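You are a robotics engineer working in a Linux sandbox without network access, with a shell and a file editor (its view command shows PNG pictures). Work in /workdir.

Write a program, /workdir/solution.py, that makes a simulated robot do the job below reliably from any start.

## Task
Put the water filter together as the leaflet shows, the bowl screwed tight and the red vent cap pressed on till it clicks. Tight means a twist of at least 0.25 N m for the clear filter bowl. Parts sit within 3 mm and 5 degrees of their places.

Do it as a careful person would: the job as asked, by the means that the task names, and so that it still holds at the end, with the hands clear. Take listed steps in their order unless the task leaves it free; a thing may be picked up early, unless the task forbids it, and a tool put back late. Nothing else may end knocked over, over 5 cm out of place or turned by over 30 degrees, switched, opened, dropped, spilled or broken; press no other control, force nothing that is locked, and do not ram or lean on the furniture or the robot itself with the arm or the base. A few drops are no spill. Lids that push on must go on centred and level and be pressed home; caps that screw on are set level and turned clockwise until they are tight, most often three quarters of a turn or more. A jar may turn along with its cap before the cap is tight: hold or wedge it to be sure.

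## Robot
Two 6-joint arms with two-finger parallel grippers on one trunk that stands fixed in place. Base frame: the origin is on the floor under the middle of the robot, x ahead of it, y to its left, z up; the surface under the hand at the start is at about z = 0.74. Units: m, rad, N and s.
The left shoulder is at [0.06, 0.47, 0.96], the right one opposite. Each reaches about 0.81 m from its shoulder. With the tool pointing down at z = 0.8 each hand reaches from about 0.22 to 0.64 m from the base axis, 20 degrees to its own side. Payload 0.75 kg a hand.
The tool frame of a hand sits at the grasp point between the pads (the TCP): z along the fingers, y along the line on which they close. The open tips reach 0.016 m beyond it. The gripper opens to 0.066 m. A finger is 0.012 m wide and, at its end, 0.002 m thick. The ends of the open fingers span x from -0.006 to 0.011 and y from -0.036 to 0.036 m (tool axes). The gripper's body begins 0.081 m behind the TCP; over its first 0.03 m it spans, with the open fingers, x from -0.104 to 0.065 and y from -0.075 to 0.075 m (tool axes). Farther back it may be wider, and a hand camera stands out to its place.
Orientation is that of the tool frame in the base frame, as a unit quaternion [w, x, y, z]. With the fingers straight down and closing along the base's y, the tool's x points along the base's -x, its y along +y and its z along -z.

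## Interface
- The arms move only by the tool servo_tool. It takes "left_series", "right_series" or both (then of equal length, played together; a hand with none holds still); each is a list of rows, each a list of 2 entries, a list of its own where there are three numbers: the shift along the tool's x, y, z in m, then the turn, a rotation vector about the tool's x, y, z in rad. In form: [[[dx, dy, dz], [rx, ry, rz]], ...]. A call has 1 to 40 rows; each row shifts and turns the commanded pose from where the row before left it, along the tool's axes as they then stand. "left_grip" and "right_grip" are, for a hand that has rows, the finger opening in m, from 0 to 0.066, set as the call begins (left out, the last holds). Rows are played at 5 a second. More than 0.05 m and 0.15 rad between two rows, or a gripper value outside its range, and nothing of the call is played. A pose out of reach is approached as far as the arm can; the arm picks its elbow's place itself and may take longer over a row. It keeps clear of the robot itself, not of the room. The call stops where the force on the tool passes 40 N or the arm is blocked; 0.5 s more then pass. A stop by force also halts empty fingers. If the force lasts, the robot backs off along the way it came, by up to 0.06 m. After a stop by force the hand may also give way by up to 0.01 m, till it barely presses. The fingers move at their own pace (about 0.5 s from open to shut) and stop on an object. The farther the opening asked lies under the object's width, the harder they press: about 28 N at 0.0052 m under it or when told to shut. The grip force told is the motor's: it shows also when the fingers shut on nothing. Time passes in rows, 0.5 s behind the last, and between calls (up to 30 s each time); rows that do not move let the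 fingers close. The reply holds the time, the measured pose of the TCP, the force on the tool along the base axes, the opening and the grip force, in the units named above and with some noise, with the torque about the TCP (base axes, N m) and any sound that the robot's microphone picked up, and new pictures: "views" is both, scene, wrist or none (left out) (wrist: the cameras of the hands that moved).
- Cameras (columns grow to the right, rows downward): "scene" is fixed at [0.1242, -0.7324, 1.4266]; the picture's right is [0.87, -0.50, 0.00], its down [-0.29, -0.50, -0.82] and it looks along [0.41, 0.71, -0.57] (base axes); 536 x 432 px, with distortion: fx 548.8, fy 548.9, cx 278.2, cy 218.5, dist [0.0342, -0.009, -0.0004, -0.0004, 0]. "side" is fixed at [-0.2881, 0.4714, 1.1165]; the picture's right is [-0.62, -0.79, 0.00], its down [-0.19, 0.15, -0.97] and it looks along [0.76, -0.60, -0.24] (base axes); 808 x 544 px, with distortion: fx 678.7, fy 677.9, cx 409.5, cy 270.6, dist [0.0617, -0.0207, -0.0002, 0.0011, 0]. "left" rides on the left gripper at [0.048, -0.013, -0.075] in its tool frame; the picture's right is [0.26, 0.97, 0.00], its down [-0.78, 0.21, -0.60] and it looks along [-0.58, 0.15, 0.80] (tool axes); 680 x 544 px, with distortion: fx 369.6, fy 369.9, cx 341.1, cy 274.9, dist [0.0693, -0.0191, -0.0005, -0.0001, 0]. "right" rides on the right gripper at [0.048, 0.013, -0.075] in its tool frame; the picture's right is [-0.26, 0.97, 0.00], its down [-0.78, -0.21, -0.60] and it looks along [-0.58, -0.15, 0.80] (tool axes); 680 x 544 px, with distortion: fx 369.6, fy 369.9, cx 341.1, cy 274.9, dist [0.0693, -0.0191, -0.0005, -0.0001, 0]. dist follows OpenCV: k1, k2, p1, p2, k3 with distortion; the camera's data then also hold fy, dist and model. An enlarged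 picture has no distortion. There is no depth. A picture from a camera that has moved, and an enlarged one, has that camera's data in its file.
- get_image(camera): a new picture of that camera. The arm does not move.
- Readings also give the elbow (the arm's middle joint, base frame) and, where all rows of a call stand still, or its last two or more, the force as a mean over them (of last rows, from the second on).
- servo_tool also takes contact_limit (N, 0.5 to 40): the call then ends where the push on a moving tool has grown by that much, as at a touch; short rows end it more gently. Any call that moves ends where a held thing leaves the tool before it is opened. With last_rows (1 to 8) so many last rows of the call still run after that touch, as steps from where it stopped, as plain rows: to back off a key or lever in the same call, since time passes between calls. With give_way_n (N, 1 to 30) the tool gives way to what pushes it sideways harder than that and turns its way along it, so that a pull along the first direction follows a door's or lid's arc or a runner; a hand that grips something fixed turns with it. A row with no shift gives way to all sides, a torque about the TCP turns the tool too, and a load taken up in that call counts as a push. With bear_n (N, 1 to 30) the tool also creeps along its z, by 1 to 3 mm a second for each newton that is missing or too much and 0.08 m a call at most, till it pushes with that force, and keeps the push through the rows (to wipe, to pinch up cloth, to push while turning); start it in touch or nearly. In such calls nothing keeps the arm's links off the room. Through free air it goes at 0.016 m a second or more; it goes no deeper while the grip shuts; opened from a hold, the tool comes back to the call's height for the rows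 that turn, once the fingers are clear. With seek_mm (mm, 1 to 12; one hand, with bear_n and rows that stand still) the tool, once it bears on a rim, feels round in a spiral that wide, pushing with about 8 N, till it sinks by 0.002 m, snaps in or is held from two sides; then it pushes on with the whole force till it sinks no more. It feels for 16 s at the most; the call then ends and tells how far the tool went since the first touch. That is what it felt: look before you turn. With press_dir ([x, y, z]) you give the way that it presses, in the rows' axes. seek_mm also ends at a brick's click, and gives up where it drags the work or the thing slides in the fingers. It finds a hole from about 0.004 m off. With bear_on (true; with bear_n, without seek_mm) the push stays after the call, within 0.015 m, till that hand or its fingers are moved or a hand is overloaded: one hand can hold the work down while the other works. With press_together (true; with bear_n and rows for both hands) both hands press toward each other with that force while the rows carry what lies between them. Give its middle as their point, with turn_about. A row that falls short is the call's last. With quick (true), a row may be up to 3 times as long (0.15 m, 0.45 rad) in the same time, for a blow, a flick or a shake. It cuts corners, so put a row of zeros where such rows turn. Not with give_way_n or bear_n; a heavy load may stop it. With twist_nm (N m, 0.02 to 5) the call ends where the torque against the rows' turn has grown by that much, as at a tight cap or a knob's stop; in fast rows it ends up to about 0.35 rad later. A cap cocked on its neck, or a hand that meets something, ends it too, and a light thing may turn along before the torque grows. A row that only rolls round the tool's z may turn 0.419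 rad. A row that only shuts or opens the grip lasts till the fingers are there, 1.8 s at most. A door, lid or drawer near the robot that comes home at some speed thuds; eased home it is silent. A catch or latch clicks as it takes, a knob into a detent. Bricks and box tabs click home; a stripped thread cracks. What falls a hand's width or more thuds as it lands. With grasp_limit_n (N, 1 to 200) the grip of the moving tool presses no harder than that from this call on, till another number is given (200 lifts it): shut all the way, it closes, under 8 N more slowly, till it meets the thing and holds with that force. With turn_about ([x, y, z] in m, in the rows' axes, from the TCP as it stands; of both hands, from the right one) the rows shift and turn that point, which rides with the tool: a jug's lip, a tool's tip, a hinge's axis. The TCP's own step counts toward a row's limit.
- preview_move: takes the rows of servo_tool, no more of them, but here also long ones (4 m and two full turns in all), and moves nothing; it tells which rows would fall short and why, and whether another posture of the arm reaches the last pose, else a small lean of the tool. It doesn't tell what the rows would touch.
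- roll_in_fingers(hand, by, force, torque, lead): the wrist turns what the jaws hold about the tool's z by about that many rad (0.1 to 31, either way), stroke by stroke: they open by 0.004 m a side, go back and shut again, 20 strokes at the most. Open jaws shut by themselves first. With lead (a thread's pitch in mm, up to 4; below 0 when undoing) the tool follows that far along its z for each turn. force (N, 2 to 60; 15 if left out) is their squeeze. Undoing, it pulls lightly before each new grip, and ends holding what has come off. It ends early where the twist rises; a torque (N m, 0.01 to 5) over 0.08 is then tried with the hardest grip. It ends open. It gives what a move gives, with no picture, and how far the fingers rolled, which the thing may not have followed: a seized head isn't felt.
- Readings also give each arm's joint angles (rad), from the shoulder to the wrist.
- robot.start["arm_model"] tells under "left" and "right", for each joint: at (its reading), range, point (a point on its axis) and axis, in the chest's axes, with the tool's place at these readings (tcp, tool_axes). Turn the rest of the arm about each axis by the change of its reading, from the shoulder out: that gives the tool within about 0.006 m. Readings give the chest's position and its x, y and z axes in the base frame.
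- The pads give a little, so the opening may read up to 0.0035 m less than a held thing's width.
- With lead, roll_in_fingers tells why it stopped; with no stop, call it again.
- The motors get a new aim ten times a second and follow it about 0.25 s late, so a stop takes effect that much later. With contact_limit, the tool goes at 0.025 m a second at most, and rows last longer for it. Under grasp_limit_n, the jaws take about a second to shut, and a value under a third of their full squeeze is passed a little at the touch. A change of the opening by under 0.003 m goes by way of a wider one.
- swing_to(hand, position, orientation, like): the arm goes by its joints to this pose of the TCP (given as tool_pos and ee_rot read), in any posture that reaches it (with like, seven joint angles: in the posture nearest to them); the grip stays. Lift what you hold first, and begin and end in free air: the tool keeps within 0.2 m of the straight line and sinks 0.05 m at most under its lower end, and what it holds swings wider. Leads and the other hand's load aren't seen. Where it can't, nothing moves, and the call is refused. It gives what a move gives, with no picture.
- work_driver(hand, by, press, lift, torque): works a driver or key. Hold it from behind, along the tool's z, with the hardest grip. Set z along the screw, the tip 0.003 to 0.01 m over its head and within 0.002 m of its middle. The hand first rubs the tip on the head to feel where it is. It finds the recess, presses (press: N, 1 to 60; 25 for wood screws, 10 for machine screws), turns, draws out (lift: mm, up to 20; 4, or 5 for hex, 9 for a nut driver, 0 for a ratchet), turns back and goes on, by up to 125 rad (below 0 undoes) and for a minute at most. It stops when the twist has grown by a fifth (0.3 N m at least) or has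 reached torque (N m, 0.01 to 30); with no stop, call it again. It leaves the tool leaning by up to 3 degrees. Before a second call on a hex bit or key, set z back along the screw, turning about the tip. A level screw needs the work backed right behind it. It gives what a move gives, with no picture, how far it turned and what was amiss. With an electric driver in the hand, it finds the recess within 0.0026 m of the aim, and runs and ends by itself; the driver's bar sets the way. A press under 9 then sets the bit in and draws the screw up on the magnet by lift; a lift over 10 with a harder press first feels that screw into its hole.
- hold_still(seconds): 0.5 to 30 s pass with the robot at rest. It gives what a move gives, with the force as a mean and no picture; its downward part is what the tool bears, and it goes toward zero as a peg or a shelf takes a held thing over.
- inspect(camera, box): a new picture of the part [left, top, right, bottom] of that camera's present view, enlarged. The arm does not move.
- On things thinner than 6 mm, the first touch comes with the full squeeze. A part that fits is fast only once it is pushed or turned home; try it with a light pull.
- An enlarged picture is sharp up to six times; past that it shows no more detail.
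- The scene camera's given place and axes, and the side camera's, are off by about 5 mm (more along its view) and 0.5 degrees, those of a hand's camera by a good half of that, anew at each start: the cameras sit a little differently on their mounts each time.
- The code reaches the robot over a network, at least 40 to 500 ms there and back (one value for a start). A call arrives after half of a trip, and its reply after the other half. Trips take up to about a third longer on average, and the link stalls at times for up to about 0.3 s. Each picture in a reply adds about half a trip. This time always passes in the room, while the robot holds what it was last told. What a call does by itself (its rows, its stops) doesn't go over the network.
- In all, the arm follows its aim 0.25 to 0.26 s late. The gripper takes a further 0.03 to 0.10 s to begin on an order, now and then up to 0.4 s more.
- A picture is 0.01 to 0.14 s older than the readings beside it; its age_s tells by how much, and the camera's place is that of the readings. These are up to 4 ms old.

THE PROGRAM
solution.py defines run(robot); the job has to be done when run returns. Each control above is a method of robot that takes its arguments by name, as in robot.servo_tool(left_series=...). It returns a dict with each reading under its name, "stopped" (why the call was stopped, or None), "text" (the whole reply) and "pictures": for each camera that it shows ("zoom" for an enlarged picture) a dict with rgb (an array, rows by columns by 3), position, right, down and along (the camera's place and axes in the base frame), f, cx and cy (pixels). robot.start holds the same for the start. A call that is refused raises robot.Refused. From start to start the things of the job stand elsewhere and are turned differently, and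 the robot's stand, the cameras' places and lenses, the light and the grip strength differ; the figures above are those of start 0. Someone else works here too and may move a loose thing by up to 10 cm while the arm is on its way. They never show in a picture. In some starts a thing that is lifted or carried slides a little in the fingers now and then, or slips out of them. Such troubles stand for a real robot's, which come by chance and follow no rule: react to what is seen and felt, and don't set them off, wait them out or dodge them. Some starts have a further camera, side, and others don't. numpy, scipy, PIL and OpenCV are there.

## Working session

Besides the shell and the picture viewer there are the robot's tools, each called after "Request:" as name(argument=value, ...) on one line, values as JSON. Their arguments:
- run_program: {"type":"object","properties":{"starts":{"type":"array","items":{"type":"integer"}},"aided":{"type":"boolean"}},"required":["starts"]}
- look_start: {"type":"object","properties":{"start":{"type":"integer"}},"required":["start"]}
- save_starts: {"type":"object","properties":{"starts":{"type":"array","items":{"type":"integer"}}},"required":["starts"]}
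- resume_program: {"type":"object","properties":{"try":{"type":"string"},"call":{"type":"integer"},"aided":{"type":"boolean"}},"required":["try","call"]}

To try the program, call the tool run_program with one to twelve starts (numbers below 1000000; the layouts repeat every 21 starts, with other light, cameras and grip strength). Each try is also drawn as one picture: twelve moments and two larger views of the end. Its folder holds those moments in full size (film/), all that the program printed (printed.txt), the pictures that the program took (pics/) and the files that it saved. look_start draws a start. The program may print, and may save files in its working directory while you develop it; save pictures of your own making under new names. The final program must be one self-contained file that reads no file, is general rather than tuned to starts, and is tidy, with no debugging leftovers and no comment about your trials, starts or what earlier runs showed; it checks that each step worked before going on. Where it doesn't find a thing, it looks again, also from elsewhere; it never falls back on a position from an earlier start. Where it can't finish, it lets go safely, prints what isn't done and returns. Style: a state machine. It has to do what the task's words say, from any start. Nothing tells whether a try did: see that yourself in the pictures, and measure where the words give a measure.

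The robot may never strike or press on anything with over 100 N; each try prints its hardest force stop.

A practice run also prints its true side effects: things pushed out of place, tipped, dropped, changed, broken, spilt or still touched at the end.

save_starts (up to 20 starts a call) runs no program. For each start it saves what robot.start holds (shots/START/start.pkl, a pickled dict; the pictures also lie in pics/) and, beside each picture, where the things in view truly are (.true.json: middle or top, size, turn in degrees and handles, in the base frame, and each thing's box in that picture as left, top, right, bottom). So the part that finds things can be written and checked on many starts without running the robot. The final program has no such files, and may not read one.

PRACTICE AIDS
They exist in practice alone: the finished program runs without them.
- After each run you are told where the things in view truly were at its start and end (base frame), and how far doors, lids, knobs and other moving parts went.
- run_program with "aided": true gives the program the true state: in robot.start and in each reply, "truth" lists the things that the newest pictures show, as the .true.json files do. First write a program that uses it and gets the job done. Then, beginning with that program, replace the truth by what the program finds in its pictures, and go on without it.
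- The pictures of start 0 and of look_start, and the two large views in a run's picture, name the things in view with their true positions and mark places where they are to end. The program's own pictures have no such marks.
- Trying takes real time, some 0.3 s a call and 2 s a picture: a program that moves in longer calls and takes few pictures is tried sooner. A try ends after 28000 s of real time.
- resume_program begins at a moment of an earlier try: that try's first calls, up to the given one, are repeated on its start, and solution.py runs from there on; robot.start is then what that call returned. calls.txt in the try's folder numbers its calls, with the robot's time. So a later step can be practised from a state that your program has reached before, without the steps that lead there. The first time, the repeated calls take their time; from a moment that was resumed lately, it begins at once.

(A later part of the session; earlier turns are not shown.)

```bash
cd /workdir && cat src/3_scene.py
```

```text
# ---------------------------------------------------------------- what is where

ON_TABLE = np.array([0.001, 0.001, 1e-4, 0.008, 0.008, 0.0001])
IN_HAND = np.array([0.04, 0.04, 1e-4, 0.001, 0.001, 0.001])
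ASKEW = np.array([0.15, 0.15, 1e-4, 0.004, 0.004, 0.004])
ON_HEAD = np.array([0.003, 0.003, 1e-4, 0.0003, 0.0003, 0.0004])
FIT_NOISE = np.array([0.002, 0.002, 0.002, 0.00015, 0.00015, 0.00015])
SIZE_DOUBT = {"ring": 0.04, "cap": 0.02}
# How mottled an end of a part must look to be the marked one.
MARKED_END = {"yellow": 0.13, "green": 0.075, "cap": 0.17}
CAMERA_SHAKE = np.array([0.0008, 0.0008, 0.0008, 0.0002, 0.0002, 0.0002])


class Scene:
    """One Gaussian estimate of the things' poses and of the errors of the arms and cameras.

    Each block of six numbers is a small rotation and shift, or six joint offsets.
    """

    def __init__(self, arms):
        self.arms = arms
        sigmas = {}
        for hand in HANDS:
            sigmas[hand, "base"] = [0.010] * 3 + [0.006] * 3
            sigmas[hand, "joints"] = [0.012] * 3 + [0.03] * 3
            sigmas[hand, "mount"] = [0.015] * 3 + [0.003] * 3
            sigmas[hand, "fingers"] = [0.004] * 3 + [0.002, 0.002, 0.003]
        for camera in ("scene", "side"):
            sigmas[camera, "mount"] = [0.007] * 3 + [0.004, 0.004, 0.008]
        for name in SHAPES:
            sigmas[name] = ON_TABLE
        sigmas["shake"] = CAMERA_SHAKE
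        self.blocks = {key: np.arange(6 * i, 6 * i + 6) for i, key in enumerate(sigmas)}
        self.state = np.zeros(6 * len(sigmas))
        self.covariance = np.diag(np.concatenate(list(sigmas.values())) ** 2)
        self.anchors = {}
        self.mishaps = []
        self.shaken_view = None

    def put(self, name, frame, sigma, parent=None):
        """Start a thing's estimate afresh: in the room, on another thing or in a hand."""
        self.anchors[name] = parent, frame
        self.reset(name, sigma)

    def reset(self, key, sigma):
        index = self.blocks[key]
        self.state[index] = 0.0
        self.covariance[index, :] = self.covariance[:, index] = 0.0
        self.covariance[index, index] = np.square(sigma)

    def copy(self):
        other = copy.copy(self)
        other.state, other.covariance, other.anchors = self.state.copy(), self.covariance.copy(), dict(self.anchors)
        return other

    def forget(self, name):
        self.anchors.pop(name, None)

    def loosen(self, key, sigma):
        index = self.blocks[key]
        self.covariance[index, index] += np.square(sigma)

    def parent(self, name):
        return self.anchors[name][0]

    def local(self, name):
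        return self.anchors[name][1] @ nudge(self.state[self.blocks[name]])

    def arm_error(self, hand, joints, state):
        error = about(np.array([0.5, 0.0, 0.8]), turn(state[self.blocks[hand, "base"]][:3]))
        error[:3, 3] += state[self.blocks[hand, "base"]][3:]
        _, points, axes = self.arms[hand].chain(joints)
        for point, axis, offset in zip(points, axes, state[self.blocks[hand, "joints"]]):
            error = error @ about(point, turn(axis * offset))
        return error

    def camera_pose(self, view, state=None):
        state = self.state if state is None else state
        mounted = view.read_pose @ nudge(state[self.blocks[view.camera, "mount"]]) @ nudge(state[self.blocks["shake"]])
        if view.camera in HANDS:
            return self.arm_error(view.camera, view.joints[view.camera], state) @ mounted
        return mounted

    def tool_error(self, hand, state):
        camera = self.arms[hand].camera
        return (camera @ nudge(state[self.blocks[hand, "mount"]]) @ inverse(camera)
                @ nudge(state[self.blocks[hand, "fingers"]]))

    def pose_of(self, name, state=None):
        """The true pose of a thing, or of a hand's tool."""
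        state = self.state if state is None else state
        if name in HANDS:
            arm = self.arms[name]
            return self.arm_error(name, arm.joints, state) @ arm.tool @ self.tool_error(name, state)
        parent, frame = self.anchors[name]
        frame = frame @ nudge(state[self.blocks[name]])
        return frame if parent is None else self.pose_of(parent, state) @ frame

    def tool_at(self, hand, joints):
        return self.arm_error(hand, joints, self.state) @ self.arms[hand].chain(joints)[0] @ self.tool_error(hand, self.state)

    def reading_for(self, hand, goal, near):
        """The joint angles that read so when the tool is truly at the goal, or None."""
        joints = near
        tool_error = inverse(self.tool_error(hand, self.state))
        for _ in range(3):
            joints = self.arms[hand].solve(inverse(self.arm_error(hand, joints, self.state)) @ goal @ tool_error, near)
        return joints

    def relative(self, view, name, state):
        """The pose of a thing in the frame of the camera that took the view."""
        hand = view.camera
        if hand in HANDS and (name == hand or (name not in HANDS and self.parent(name) == hand)):
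            tool = inverse(self.arms[hand].camera) @ nudge(state[self.blocks[hand, "fingers"]])
            return tool if name == hand else tool @ self.anchors[name][1] @ nudge(state[self.blocks[name]])
        return inverse(self.camera_pose(view, state)) @ self.pose_of(name, state)

    def involved(self, view, name):
        owners = {view.camera, "shake"}
        while name is not None:
            owners.add(name)
            name = None if name in HANDS else self.parent(name)
        return np.concatenate([index for key, index in self.blocks.items() if key in owners or key[0] in owners])

    def finger_masks(self, view):
        if view.camera not in HANDS:
            return []
        tool = self.relative(view, view.camera, self.state)
        return [hull(apply(tool, finger(side, view.openings[view.camera], True)))[1] for side in (-1, 1)]

    def surroundings(self, view, name):
        """The pieces of the other things and of the hands, each with its pose in the camera's frame."""
        bodies = [(SHAPES[other].pieces, self.relative(view, other, self.state)) for other in self.anchors if other != name]
        for hand in set(HANDS) - {view.camera}:
            frame = inverse(self.camera_pose(view)) @ self.tool_at(hand, view.joints[hand])
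            bodies.append((hand_pieces(hand, round(view.openings[hand] / MM)), frame))
        return [(piece, frame) for pieces, frame in bodies for piece in pieces if apply(frame, piece.points)[:, 2].min() > 0.005]

    def measure(self, view, name, pieces=None):
        """Fit a thing's outline in a view. Returns the fit, and what accept() needs, or None."""
        if view is not self.shaken_view:
            self.reset("shake", CAMERA_SHAKE)
            self.shaken_view = view
        index = self.involved(view, name)
        placed = self.relative(view, name, self.state)
        back = inverse(placed)

        def moved(values):
            state = self.state.copy()
            state[index] = values
            step = back @ self.relative(view, name, state)
            skew = (step - step.T) / 2
            return np.array([skew[2, 1], skew[0, 2], skew[1, 0], *step[:3, 3]])

        pieces = pieces or (BOWL_ON_HEAD if (name, self.parent(name)) == ("bowl", "head") else SHAPES[name].pieces)
        others, masks = [], []
        if name not in HANDS:
            others, masks = self.surroundings(view, name), self.finger_masks(view)
        if not trace(view, pieces, placed, others, masks):
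            return None
        link = slopes(moved, self.state[index])[1]
        prior = link @ self.covariance[np.ix_(index, index)] @ link.T + np.diag(FIT_NOISE ** 2)
        if name not in HANDS and self.parent(name) in HANDS:
            depth = SIZE_DOUBT.get(name, 0.01) * back[:3, 3]
            prior[3:, 3:] += np.outer(depth, depth)
        fit = fit_outline(view, lambda frame: trace(view, pieces, frame, others, masks), placed, prior)
        return fit and (fit, self.covariance[:, index] @ link.T @ np.linalg.inv(prior), prior)

    def accept(self, fit, gain, prior):
        self.state += gain @ fit.change
        self.covariance -= gain @ (prior - fit.covariance) @ gain.T
        self.covariance = (self.covariance + self.covariance.T) / 2

    def observe(self, view, name, pieces=None, surprise=5.5):
        """Take in a view of a thing, if its outline is there as expected. Returns the share of it that is, or zero."""
        result = self.measure(view, name, pieces)
        support = 0.35 if name in HANDS else 0.45 if name == "cap" else 0.55
        if result and result[0].support >= support and result[0].count >= 14 and result[0].surprise < surprise:
            self.accept(*result)
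            return result[0].support
        return 0.0

    def track(self, view, name, slack):
        """Take in a view of a thing that may have moved by about the slack since it was last seen."""
        if self.observe(view, name, surprise=3.5):
            return True
        before = self.covariance.copy()
        self.loosen(name, slack)
        if self.observe(view, name):
            return True
        self.covariance = before
        return False

    def recognise(self, views, name, guesses, parent):
        """Find a thing by one of several (pose, sigma) guesses, and take it in there. If none fits, nothing changes."""
        best = 0.0, None
        for frame, sigma in guesses:
            trial = self.copy()
            trial.put(name, frame, sigma, parent)
            score = sum(max(trial.observe(view, name) - 0.45, 0.0) for view in views)
            best = max(best, (score, trial), key=lambda option: option[0])
        if best[0] < 0.15:
            return False
        vars(self).update(vars(best[1]))
        return True

    def observe_fingers(self, view):
        tips = [Piece(finger(side, view.openings[view.camera], False), "black") for side in (-1, 1)]
        return self.observe(view, view.camera, tips)


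def probe_points(name, places, eye):
    """For a thing stood at each place: points that show its colour, and points just clear of it."""
    shape = SHAPES[name]
    toward = (eye - places) * [1, 1, 0]
    toward /= np.linalg.norm(toward, axis=1, keepdims=True) + 1e-9
    r, h = shape.radius / MM, shape.height / MM

    def arc(radius, height, first, last, count):
        return [(radius * np.cos(a), radius * np.sin(a), height) for a in np.linspace(first, last, count) * DEG]

    if name == "head":
        inner = arc(33, 26, 0, 330, 12) + arc(33, 8, -60, 60, 3) + arc(20, 48, -90, 90, 5)
        outer = arc(80, 0, -75, 75, 6) + arc(75, 30, 90, 270, 8)
    elif name == "ring":
        inner = arc(27.6, 4, 0, 340, 18)
        outer = arc(39, 0, -75, 75, 6) + arc(39, 8, 105, 255, 6) + arc(12, 4, 0, 300, 6)
    elif name == "bowl":
        inner = arc(29.5, 7, -70, 70, 9)
        outer = arc(38, 0, -90, 90, 7) + arc(29, 32, -50, 50, 5)
    else:
        inner = arc(0.7 * r, 0.2 * h, -90, 90, 5) + arc(0.7 * r, 0.85 * h, 0, 300, 6)
        outer = arc(r + 7, 0, -90, 90, 5) + arc(r + 7, h, 90, 270, 5)
    axes = np.stack([toward, np.cross(UP, toward), np.broadcast_to(UP, toward.shape)], 1)
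    return [places[:, None] + MM * np.array(points) @ axes for points in (inner, outer)]


def own_colour(scene, view, name):
    """Where a view shows a thing's colour, other than on the fingers, the leaflet or the head."""
    image = view.colour_map(SHAPES[name].colour).copy()
    covers = scene.finger_masks(view)
    for other in {"leaflet", "head"} & set(scene.anchors) - {name}:
        if other == "leaflet" or name == "bowl":
            frame = scene.relative(view, other, scene.state)
            covers += [hull(apply(frame, piece.points))[1] for piece in SHAPES[other].pieces]
    for polygon in covers:
        corners = view.pixels(np.column_stack([polygon, np.ones(len(polygon))]))
        cv2.fillConvexPoly(image, corners.clip(-30000, 30000).astype(np.int32), 0.0)
    return image


def likely_places(scene, view, name):
    """The places on the table where a view most looks like the thing standing upright."""
    image = own_colour(scene, view, name)
    camera = scene.camera_pose(view)
    places = table_grid(0.006 if name == "head" else 0.0035)
    places = places[view.contains(view.pixels(apply(inverse(camera), places)))]
    if not len(places):
        return []
    scores = []
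    for some in np.array_split(places, len(places) // 10000 + 1):
        inner, outer = (view.pixels(apply(inverse(camera), points)) for points in probe_points(name, some, camera[:3, 3]))
        scores.append((sample(image, inner) * view.contains(inner)).mean(1) - sample(image, outer).mean(1))
    score = np.concatenate(scores)
    found = []
    while len(found) < 4 and score.max() > 0.3:
        found.append((float(score.max()), places[score.argmax()]))
        score[np.linalg.norm(places - found[-1][1], axis=1) < 0.03] = 0.0
    return found


def stands_free(scene, name, place):
    """Whether a thing could stand at a place, given the leaflet and the head."""
    if "leaflet" in scene.anchors:
        x, y, _ = apply(inverse(scene.pose_of("leaflet")), place)
        if x > 0 and abs(y) < LEAFLET_WIDTH / 2:
            return False
    if name != "head" and "head" in scene.anchors:
        return norm(place - scene.pose_of("head")[:3, 3]) > 0.03 + SHAPES[name].radius
    return True


def find_upright(scene, views, name):
    """Look for a thing anywhere on the table, and take it into the scene if its outline fits."""
    scene.forget(name)
    trials = []
    for view in views:
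        for score, place in likely_places(scene, view, name):
            if not stands_free(scene, name, place):
                continue
            for yaw in np.arange(-75, 90, 30) * DEG if name == "head" else [0.0]:
                sigma = np.array([1e-4, 1e-4, 0.25, 0.006, 0.006, 1e-4]) if name == "head" else ON_TABLE * [1, 1, 1, 0.4, 0.4, 1]
                scene.put(name, pose(turn(yaw * UP), place), sigma)
                result = scene.measure(view, name)
                if result and result[0].support > 0.55 and result[0].count >= 14:
                    trials.append((result[0].support + score, view, scene.local(name), sigma))
                scene.forget(name)
    if not trials:
        return False
    _, view, frame, sigma = max(trials, key=lambda trial: trial[0])
    scene.put(name, frame, sigma)
    result = scene.measure(view, name)
    scene.put(name, frame @ nudge(result[0].change * [0, 0, 1, 1, 1, 0]), sigma * [1, 1, 0.3, 6, 6, 1])
    if not scene.observe(view, name):
        scene.forget(name)
    return name in scene.anchors


def fallen_guesses(scene, view, name):
    """Poses in which a part, on the table or on the assembly, would make a patch of its colour in a view."""
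    shape = SHAPES[name]
    camera, head = scene.camera_pose(view), scene.pose_of("head")[:3, 3]
    patches = cv2.morphologyEx(np.uint8(own_colour(scene, view, name) > 0.5), cv2.MORPH_CLOSE, np.ones((5, 5)))
    stances = [(0.0, 0.0)] + [(azimuth, 25 if name == "ring" else 90) for azimuth in range(0, 360, 20)]
    for box in cv2.connectedComponentsWithStats(patches)[2][1:]:
        line = camera[:3, :3] @ view.direction(box[:2] + box[2:4] / 2 - 0.5)
        for level, (azimuth, tip) in product([0.0, BLOCK_TOP] + [BOWL_TOP] * (name == "cap"), stances):
            frame = resting(name, (TABLE_Z + level) * UP, azimuth * DEG, tip * DEG)
            middle = apply(frame, shape.pieces[0].points.mean(0))
            depth = (middle[2] - camera[2, 3]) / line[2]
            place = camera[:3, 3] + depth * line
            if not 1.2 < box[2:4].max() * depth / view.focal[0] / shape.radius < 4.5:
                continue
            if norm((place - head)[:2]) < (0.06 if level else 0.7):
                yield shifted(frame, place - middle)


def find_fallen(scene, views, name):
    """Look for a part that may lie in any way, and take it into the scene if its outline fits."""
    guesses = [(scene.pose_of(name), 0.3 * ASKEW)] if find_upright(scene, views, name) else []
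    scene.forget(name)
    frames = [frame for view in views for frame in fallen_guesses(scene, view, name)]
    scores = np.zeros(len(frames))
    for view in views if frames else []:
        back = inverse(scene.camera_pose(view))
        for points, image in ((SHAPES[name].pieces[0].points[::5], own_colour(scene, view, name)),
                              (skin(name)[::3], -view.colour_map("table"))):
            pixels = view.pixels(np.array([apply(back @ frame, points) for frame in frames]))
            scores += (sample(image, pixels) * view.contains(pixels)).mean(1)
    return scene.recognise(views, name, guesses + [(frames[i], ASKEW) for i in np.argsort(-scores)[:12]], None)


def seems_reversed(scene, views, name):
    """Whether a part is the other way round than noted: a cartridge has rings on top, the cap a hollow beneath."""
    radii = np.linspace(0, 7, 20) if name == "cap" else np.linspace(10, 19.5, 20)
    evidence = 0.0
    for view in views:
        trial = scene.copy()
        if not trial.observe(view, name):
            continue
        frame = trial.relative(view, name, trial.state)
        facing = unit(middle_of(name, frame)) @ frame[:3, 2]
        at_top = facing < 0
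        pixels = view.pixels(apply(frame, lathe([(radius, at_top * SHAPES[name].height / MM) for radius in radii], 12)))
        if abs(facing) > 0.3 and sample(view.colour_map(SHAPES[name].colour), pixels).mean() > 0.3:
            mottling = np.median(np.log(sample(view.rgb, pixels) + 6).reshape(20, 12, 3).std(0).max(-1))
            marked = np.clip(np.log2(mottling / MARKED_END[name] + 1e-6), -1, 1)
            evidence += abs(facing) * (marked if at_top == (name == "cap") else -marked)
    return evidence > 0


def find_leaflet(scene, views):
    """Place the leaflet so that paper gives way to table at its foot and sides, in all views."""
    across = np.linspace(-0.2, 0.2, 15)
    slope = np.array([LEAFLET_LEAN, 0, SHAPES["leaflet"].height])
    face = np.array([share * slope + [0, y, 0] for share in (0.02, 0.05, 0.2, 0.5, 0.9) for y in across])
    sides = (-0.222, 0.222, -0.235, 0.235)
    clear = np.array([[x, y, 0] for x in (-0.008, -0.02) for y in across]
                     + [share * slope + [0, y, 0] for share in (0.0, 0.05, 0.1, 0.2) for y in sides])
    images = [view.colour_map("table") - (1 - view.colour_map("table")) * view.colour_map("paper") for view in views]

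    def scores(options):
        cos, sin = np.cos(options[:, 2:]), np.sin(options[:, 2:])
        total = np.zeros(len(options))
        for points, sign in ((face, -1), (clear, 1)):
            x, y, z = points.T
            room = np.stack([options[:, :1] + cos * x - sin * y, options[:, 1:2] + sin * x + cos * y,
                             np.broadcast_to(TABLE_Z + z, (len(options), len(z)))], -1)
            for view, image in zip(views, images):
                pixels = view.pixels(apply(inverse(scene.camera_pose(view)), room))
                total += sign * (sample(image, pixels) * view.contains(pixels)).mean(1)
        return total

    def lattice(*axes):
        return np.stack(np.meshgrid(*axes), -1).reshape(-1, 3)

    options = lattice(np.arange(0.42, 0.8, 0.015), np.arange(-0.5, 0.51, 0.04), np.arange(-72, 73, 6) * DEG)
    for count, size in ((40, 0.6), (8, 0.3), (1, 0.15)):
        steps = np.linspace(-size, size, 5)
        best = options[np.argsort(-scores(options))[:count]]
        options = (best[:, None] + lattice(0.015 * steps, 0.04 * steps, 6 * DEG * steps)).reshape(-1, 3)
    x, y, yaw = options[scores(options).argmax()]
    scene.put("leaflet", pose(turn(yaw * UP), [x, y, TABLE_Z]), ON_TABLE)
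```

```bash
cd /workdir && cat src/4_arm.py src/6_cell.py
```

```text
# ---------------------------------------------------------------- the arms

def leaning(azimuth, lean):
    """The tool's orientation with level jaws, leaning from straight down toward an azimuth."""
    return about_z(azimuth) @ about_y(np.pi - lean)


def heard_in(reply):
    return [line for line in reply.get("text", "").splitlines() if line.startswith("heard")]


class Arm:
    """Kinematics and motion of one arm, in the terms of its own readings.

    The joints are waist, shoulder, elbow, forearm roll, wrist pitch and tool roll.
    """

    REAL_JOINTS = [0, 1, 3, 4, 5, 6]
    LEVERS = np.array([0.6, 0.6, 0.45, 0.12, 0.2, 0.08])
    LAG = np.array([[-0.003, 0.0027, -0.016, -0.002, -0.005, -0.003], [0.0025, 0.0035, -0.002, 0.004, 0.002, 0.002]])
    SHOULDER_LAG_PER_REACH = np.array([-0.08, -0.02])
    STIFFNESS = np.array([43.0, 265.0, 227.0, 10.4, 37.0, 10.4])

    def __init__(self, robot, hand, sounds):
        self.robot, self.hand, self.sounds = robot, hand, sounds
        model = robot.start["arm_model"][hand]
        self.side = 1 if hand == "left" else -1
        self.signs = np.array([-self.side, 1, 1, -self.side, 1, -self.side])
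        points = np.array(model["point"]) + robot.start["chest position"]
        self.shoulder = points[1]
        upper = points[3] - points[1]
        self.lengths = norm(upper), norm(points[5] - points[3]), norm(np.subtract(model["tcp"], model["point"][5]))
        self.crook = np.arccos(unit(upper)[2]) * np.sign(upper[:2] @ (points[5] - points[1])[:2]) - model["at"][1]
        self.limits = np.sort(np.array(model["range"])[self.REAL_JOINTS] * self.signs[:, None], axis=1)
        self.read(robot.start)
        self.command, self.synced = self.tool, False
        self.bias = np.zeros(3)
        self.camera_poses = []

    def read(self, reply):
        w, x, y, z = reply[self.hand + "_ee_rot"]
        self.tool = pose(Rotation.from_quat([x, y, z, w]).as_matrix(), reply[self.hand + "_tool_pos"])
        self.opening = reply[self.hand + "_opening"]
        self.sounds += heard_in(reply)
        self.joints = self.refine(np.array(reply[self.hand + "_joint angles"])[self.REAL_JOINTS] * self.signs, self.tool)

    def note_camera(self, view):
        """Average where the hand's camera is read to be in the tool frame."""
        self.camera_poses.append(inverse(self.tool) @ view.read_pose)
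        mean = np.mean(self.camera_poses, axis=0)
        u, _, vt = np.linalg.svd(mean[:3, :3])
        self.camera = pose(u @ vt, mean[:3, 3])

    def chain(self, joints):
        """The tool's pose, and a point on each joint's axis with its direction."""
        waist = about_z(joints[0])
        elbow = self.shoulder + self.lengths[0] * (waist @ about_y(joints[1] + self.crook))[:, 2]
        forearm = waist @ about_y(joints[1] + joints[2]) @ about_z(joints[3])
        wrist = elbow + self.lengths[1] * forearm[:, 2]
        tool = forearm @ about_y(joints[4]) @ about_z(joints[5])
        points = np.array([self.shoulder, self.shoulder, elbow, wrist, wrist, wrist])
        axes = np.array([UP, waist[:, 1], waist[:, 1], forearm[:, 2], forearm[:, 1], tool[:, 2]])
        return pose(tool, wrist + self.lengths[2] * tool[:, 2]), points, axes

    def jacobian(self, joints):
        tool, points, axes = self.chain(joints)
        return tool, np.vstack([np.cross(axes, tool[:3, 3] - points).T, axes.T])

    def refine(self, joints, goal):
        """Joint angles close to the given ones that put the tool at the goal."""
        weight = np.array([1, 1, 1, 0.2, 0.2, 0.2])
        for _ in range(4):
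            tool, jacobian = self.jacobian(joints)
            error = weight * np.append(goal[:3, 3] - tool[:3, 3], turn_vector(goal[:3, :3] @ tool[:3, :3].T))
            jacobian = jacobian * weight[:, None]
            joints = joints + np.linalg.solve(jacobian.T @ jacobian + 2e-4 * np.eye(6), jacobian.T @ error)
        return joints

    def stretch(self, goal):
        """How far the wrist is from the shoulder, as a share of the arm's length."""
        return norm(goal[:3, 3] - self.lengths[2] * goal[:3, 2] - self.shoulder) / sum(self.lengths[:2])

    def solve(self, goal, near=None):
        """Joint angles for a tool pose; of the two wrist postures, the one nearer to the given angles."""
        upper, fore, hand = self.lengths
        reach = goal[:3, 3] - hand * goal[:3, 2] - self.shoulder
        distance = np.clip(norm(reach), 0.05, upper + fore - 1e-4)
        waist = np.arctan2(reach[1], reach[0])
        slant = np.arctan2(norm(reach[:2]), reach[2])
        first = slant - np.arccos((upper ** 2 + distance ** 2 - fore ** 2) / (2 * upper * distance))
        second = slant + np.arccos(np.clip((fore ** 2 + distance ** 2 - upper ** 2) / (2 * fore * distance), -1, 1))
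        wrist = (about_z(waist) @ about_y(second)).T @ goal[:3, :3]
        options = []
        for sign in (1, -1):
            roll = np.arctan2(sign * wrist[1, 2], sign * wrist[0, 2])
            pitch = sign * np.arccos(np.clip(wrist[2, 2], -1, 1))
            rest = (about_z(roll) @ about_y(pitch)).T @ wrist
            shoulder = first - self.crook
            options.append(np.array([waist, shoulder, second - shoulder, roll, pitch, np.arctan2(rest[1, 0], rest[0, 0])]))
        near = np.zeros(6) if near is None else near
        return min(options, key=lambda q: np.abs(q - near)[[3, 5]].sum() + 10 * (self.margin(q) < 0))

    def margin(self, joints):
        return float(min((joints - self.limits[:, 0]).min(), (self.limits[:, 1] - joints).min()))

    def path(self, first, last, step):
        """Joint angles along which the grasp point goes straight and the wrist turns evenly."""
        start, end = self.chain(first)[0], self.chain(last)[0]
        count = max(norm(end[:3, 3] - start[:3, 3]) / step, np.abs(last - first).max() / min(8 * step, 0.16),
                    norm(turn_vector(start[:3, :3].T @ end[:3, :3])) / min(6 * step, 0.11), 1)
        path = []
        for share in np.linspace(0, 1, int(np.ceil(count)) + 1)[1:]:
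            joints = first + share * (last - first)
            for _ in range(3):
                tool, jacobian = self.jacobian(joints)
                error = start[:3, 3] + share * (end[:3, 3] - start[:3, 3]) - tool[:3, 3]
                joints[:3] += np.linalg.solve(jacobian[:3, :3].T @ jacobian[:3, :3] + 1e-3 * np.eye(3), jacobian[:3, :3].T @ error)
            path.append(joints)
        return path

    def sync(self):
        """Make sure of the commanded pose, by swinging to where the tool already is."""
        joints = self.joints + self.lags(self.joints).mean(0)
        goal = self.chain(joints)[0]
        like = np.insert(joints * self.signs, 2, 0.0)
        try:
            self.read(self.robot.swing_to(hand=self.hand, position=goal[:3, 3].round(4).tolist(), like=like.tolist(),
                                          orientation=np.roll(Rotation.from_matrix(goal[:3, :3]).as_quat(), 1).tolist()))
        except self.robot.Refused:
            return
        self.command, self.synced = goal, True

    def play(self, commands, **options):
        """Send tool poses as rows, and keep track of the commanded pose."""
        rows, poses = [], []
        current = self.command
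        for target in commands:
            step = inverse(current) @ target
            count = int(max(norm(step[:3, 3]) / 0.045, norm(turn_vector(step[:3, :3])) / 0.14)) + 1
            for left in range(count, 0, -1):
                step = inverse(current) @ target
                shift, vector = (step[:3, 3] / left).round(4), (turn_vector(step[:3, :3]) / left).round(4)
                rows.append([shift.tolist(), vector.tolist()])
                current = current @ pose(turn(vector), shift)
                poses.append(current)
        for first in range(0, len(rows), 40):
            reply = self.robot.servo_tool(**{self.hand + "_series": rows[first:first + 40]}, **options)
            self.read(reply)
            self.command = poses[:first + 40][-1]
            if reply["stopped"] or "out of reach" in reply["text"]:
                self.command, self.synced = self.tool, False
                break
        return reply

    def lags(self, joints):
        """How far the aims must lie from the joints to keep them turning backward, and forward."""
        lags = self.LAG.copy()
        lags[:, 1] += self.SHOULDER_LAG_PER_REACH * norm((self.chain(joints)[1][3] - self.shoulder)[:2])
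        return lags

    def follow(self, path, **options):
        """Move along joint angles, leading each joint by what its friction holds it back, then relax."""
        before, aims = self.joints, []
        forward, started = np.zeros(6, bool), np.zeros(6, bool)
        for joints in path:
            moving = np.abs(joints - before) * self.LEVERS > 0.15 * MM
            forward = np.where(moving, joints > before, forward)
            started |= moving
            before = np.where(moving, joints, before)
            lags = self.lags(joints)
            aims.append(joints + np.where(started, np.where(forward, lags[1], lags[0]), lags.mean(0)))
        aims += [aims[-1], aims[-1], path[-1] + lags.mean(0)]
        return self.play([self.chain(aim)[0] for aim in aims], **options)

    def push(self, force, **options):
        """Press straight down, by aiming each joint beyond where it stands."""
        strained = -force * self.jacobian(self.joints)[1][2] / self.STIFFNESS
        lags = self.lags(self.joints)
        beyond = strained + (lags[1] - lags[0]) / 2 * np.clip(strained / 0.002, -1, 1)
        aims = [self.joints + lags.mean(0) + share * beyond for share in (0.5, 0.75, 1, 1, 1)]
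        return self.play([self.chain(aim)[0] for aim in aims], **options)

    def give(self):
        """How far the tool turns about the vertical for each N m of twist."""
        return float((self.jacobian(self.joints)[1][5] ** 2 / self.STIFFNESS).sum())

    def grip(self, opening):
        return self.play([self.command] * 2, **{self.hand + "_grip": opening})


# ---------------------------------------------------------------- looking and moving

class Trouble(Exception):
    """A step did not go as expected."""


class Cell:
    """The robot at its table: it looks, moves, and keeps the scene up to date."""

    def __init__(self, robot):
        self.robot = robot
        self.sounds = []
        self.arms = {hand: Arm(robot, hand, self.sounds) for hand in HANDS}
        self.scene = Scene(self.arms)
        self.casts = {}
        self.first_views = [self.view(camera, picture) for camera, picture in robot.start["pictures"].items()]
        for view in self.first_views:
            if view.camera in HANDS:
                self.scene.observe_fingers(view)
                self.casts[view.camera] = None  # A hand may start out with little of the table in sight.

    def view(self, camera, picture):
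        view = View(camera, picture, self.arms, self.casts.get(camera))
        self.casts[camera] = view.cast
        if camera in HANDS:
            self.arms[camera].note_camera(view)
        return view

    def look(self, camera):
        if camera in HANDS:
            reply = self.arms[camera].play([self.arms[camera].command], views="wrist")
        else:
            reply = self.robot.get_image(camera=camera)
            self.sounds += heard_in(reply)
        return self.view(camera, reply["pictures"][camera])

    def close_up(self, camera, points):
        """An enlarged view of some points in the room, if they are in the camera's picture."""
        view = copy.copy(next(view for view in self.first_views if view.camera == camera))
        if camera in HANDS:
            arm = self.arms[camera]
            view.joints, view.read_pose = {camera: arm.joints}, arm.tool @ arm.camera
        pixels = view.pixels(apply(inverse(self.scene.camera_pose(view)), points))
        if not view.contains(pixels).all():
            return None
        half = view.size / 2 * np.clip((np.ptp(pixels, axis=0) / view.size).max() + 0.04, 1 / 6, 1)
        middle = np.clip((pixels.min(0) + pixels.max(0)) / 2, half, view.size - half)
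        box = [int(edge) for edge in np.concatenate([middle - half, middle + half])]
        reply = self.robot.inspect(camera=camera, box=box)
        self.sounds += heard_in(reply)
        closer = View(camera, reply["pictures"]["zoom"], self.arms, view.cast)
        closer.white = view.white
        return closer

    def close_ups(self, cameras, *names):
        points = np.vstack([apply(self.scene.pose_of(name), skin(name)) for name in names])
        return [view for view in [self.close_up(camera, points) for camera in cameras] if view]

    def look_all(self):
        return [self.look(camera) for camera in self.casts]

    def move(self, hand, *goals, step=0.012, **options):
        """Take the tool straight through some true poses."""
        arm = self.arms[hand]
        path = [arm.joints]
        for goal in goals:
            path += path[-1:] + arm.path(path[-1], self.scene.reading_for(hand, goal, path[-1]), step)
        return arm.follow(path[2:], **options)

    def miss(self, hand, goal, point=(0.0, 0.0, 0.0)):
        """How far a point of the tool is from where it should be; height counts half."""
        tool = self.scene.pose_of(hand)
        shift = (apply(tool, np.array(point)) - apply(goal, np.array(point))) * [1, 1, 0.5]
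        return max(norm(shift), 0.03 * norm(turn_vector(tool[:3, :3].T @ goal[:3, :3])))

    def move_freely(self, hand, goal, **options):
        """Take the tool straight to a true pose, where nothing should hold it back."""
        if self.move(hand, goal, **options)["stopped"] or self.miss(hand, goal) > 0.008:
            raise Trouble("the %s hand is held back" % hand)

    def settle(self, hand, goal, tolerance, point=(0.0, 0.0, 0.0)):
        """Take the tool to a true pose in free air. Small corrections need a run-up from above."""
        arm = self.arms[hand]
        if not arm.synced:
            arm.sync()
        for leeway in MM * np.array([0.0, 0.0, 0.0, 0.2, 0.4, 0.8, 1.2, 1.6, 2.0, 2.5]):
            miss = self.miss(hand, goal, point)
            if miss < tolerance + leeway:
                return
            aim = shifted(goal, arm.bias)
            run_up = [shifted(aim, 7 * MM * UP)] if miss < 4 * MM else []
            if self.move(hand, *run_up, aim, step=np.clip(miss / 5, 0.003, 0.012))["stopped"]:
                raise Trouble("the %s hand was stopped on its way" % hand)
            error = apply(goal, np.array(point)) - apply(self.scene.pose_of(hand), np.array(point))
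            arm.bias = np.clip(arm.bias + 0.5 * error, -5 * MM, 5 * MM)
        raise Trouble("the %s hand does not come to its place" % hand)

    def routes(self, hand, goal):
        """Lists of poses by way of which the tool might go to a goal, the shortest first."""
        arm = self.arms[hand]
        start = self.scene.pose_of(hand)

        def raised(tool, height, back=0.0):
            inward = unit((arm.shoulder - tool[:3, 3]) * [1, 1, 0])
            tool = shifted(tool, max(height - tool[2, 3], 0.0) * UP + back * inward)
            while arm.stretch(tool) > 0.975:
                tool = shifted(tool, 0.004 * inward)
            return tool

        yield [goal]
        for back in (0.0, 0.06, 0.13):
            for height in (0.80, 0.85, 0.90, 0.94, 0.99, 1.04):
                first, last = raised(start, height, back), raised(goal, height, back)
                yield [first, goal]
                yield [last, goal]
                yield [first, last, goal]

    def free_route(self, hand, goal, opening):
        """The first of the routes that keeps well clear of everything, or else the clearest."""
        arm = self.arms[hand]
        room = Room(self.scene, hand, opening)
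        ends = [(tool[:3, 3], room.clearance(tool)) for tool in (self.scene.pose_of(hand), goal)]
        best = -np.inf, None
        for route in self.routes(hand, goal):
            path, worst = [arm.joints], 0.0
            for target in route:
                path += arm.path(path[-1], self.scene.reading_for(hand, target, path[-1]), 0.015)
            for joints in path[1:-1]:
                tool = self.scene.tool_at(hand, joints)
                wanted = min([0.025] + [gap - MM + 0.2 * norm(tool[:3, 3] - place) for place, gap in ends])
                worst = min(worst, room.clearance(tool) - wanted, 0.99 - arm.stretch(arm.chain(joints)[0]))
                if worst < best[0]:
                    break
            best = max(best, (worst, route), key=lambda option: option[0])
            if worst == 0.0:
                break
        if best[0] < -0.02:
            raise Trouble("there is no free way for the %s hand" % hand)
        return best[1]

    def travel(self, hand, goal, opening=None):
        """Take the tool to a true pose by a free route. Where the arm can't follow a row, go on in shorter ones."""
        arm = self.arms[hand]
        arm.bias = np.zeros(3)
        for step in (0.03, 0.015, 0.008):
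            if not arm.synced:
                arm.sync()
            route = self.free_route(hand, goal, max(arm.opening, opening or 0.0))
            reply = self.move(hand, *route, step=step, **({} if opening is None else {hand + "_grip": opening}))
            if "out of reach" not in reply["text"]:
                break
        if reply["stopped"] or self.miss(hand, goal) > 0.03:
            raise Trouble("the %s hand was stopped on its way (%s)" % (hand, reply["stopped"] or "out of reach"))

    def sweep(self, hand, goals, **options):
        """Take the tool through close true poses without a pause."""
        arm = self.arms[hand]
        path = [arm.joints]
        for goal in goals:
            path.append(self.scene.reading_for(hand, goal, path[-1]))
        return arm.follow(path[1:], **options)

    def park(self, hand):
        """Take a hand out of the way, to where its camera sees the table and, once it is found, the head."""
        side = self.arms[hand].side
        place = np.array([0.33, side * 0.33, 1.0])
        rotation = leaning(-side * 35 * DEG, 10 * DEG)
        if "head" in self.scene.anchors:
            head = self.scene.pose_of("head")[:3, 3]
            place -= max(0.24 - norm((head - place)[:2]), 0.0) * unit((head - place) * [1, 1, 0])
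            rotation = leaning(azimuth_of(head - place), 20 * DEG)
        away = inverse(pose(rotation, place)) @ self.scene.pose_of(hand)
        if norm(away[:3, 3]) > 0.03 or norm(turn_vector(away[:3, :3])) > 5 * DEG:
            self.travel(hand, pose(rotation, place))
        if self.arms[hand].opening < WIDE_OPEN - 0.005:
            self.arms[hand].grip(WIDE_OPEN)
```

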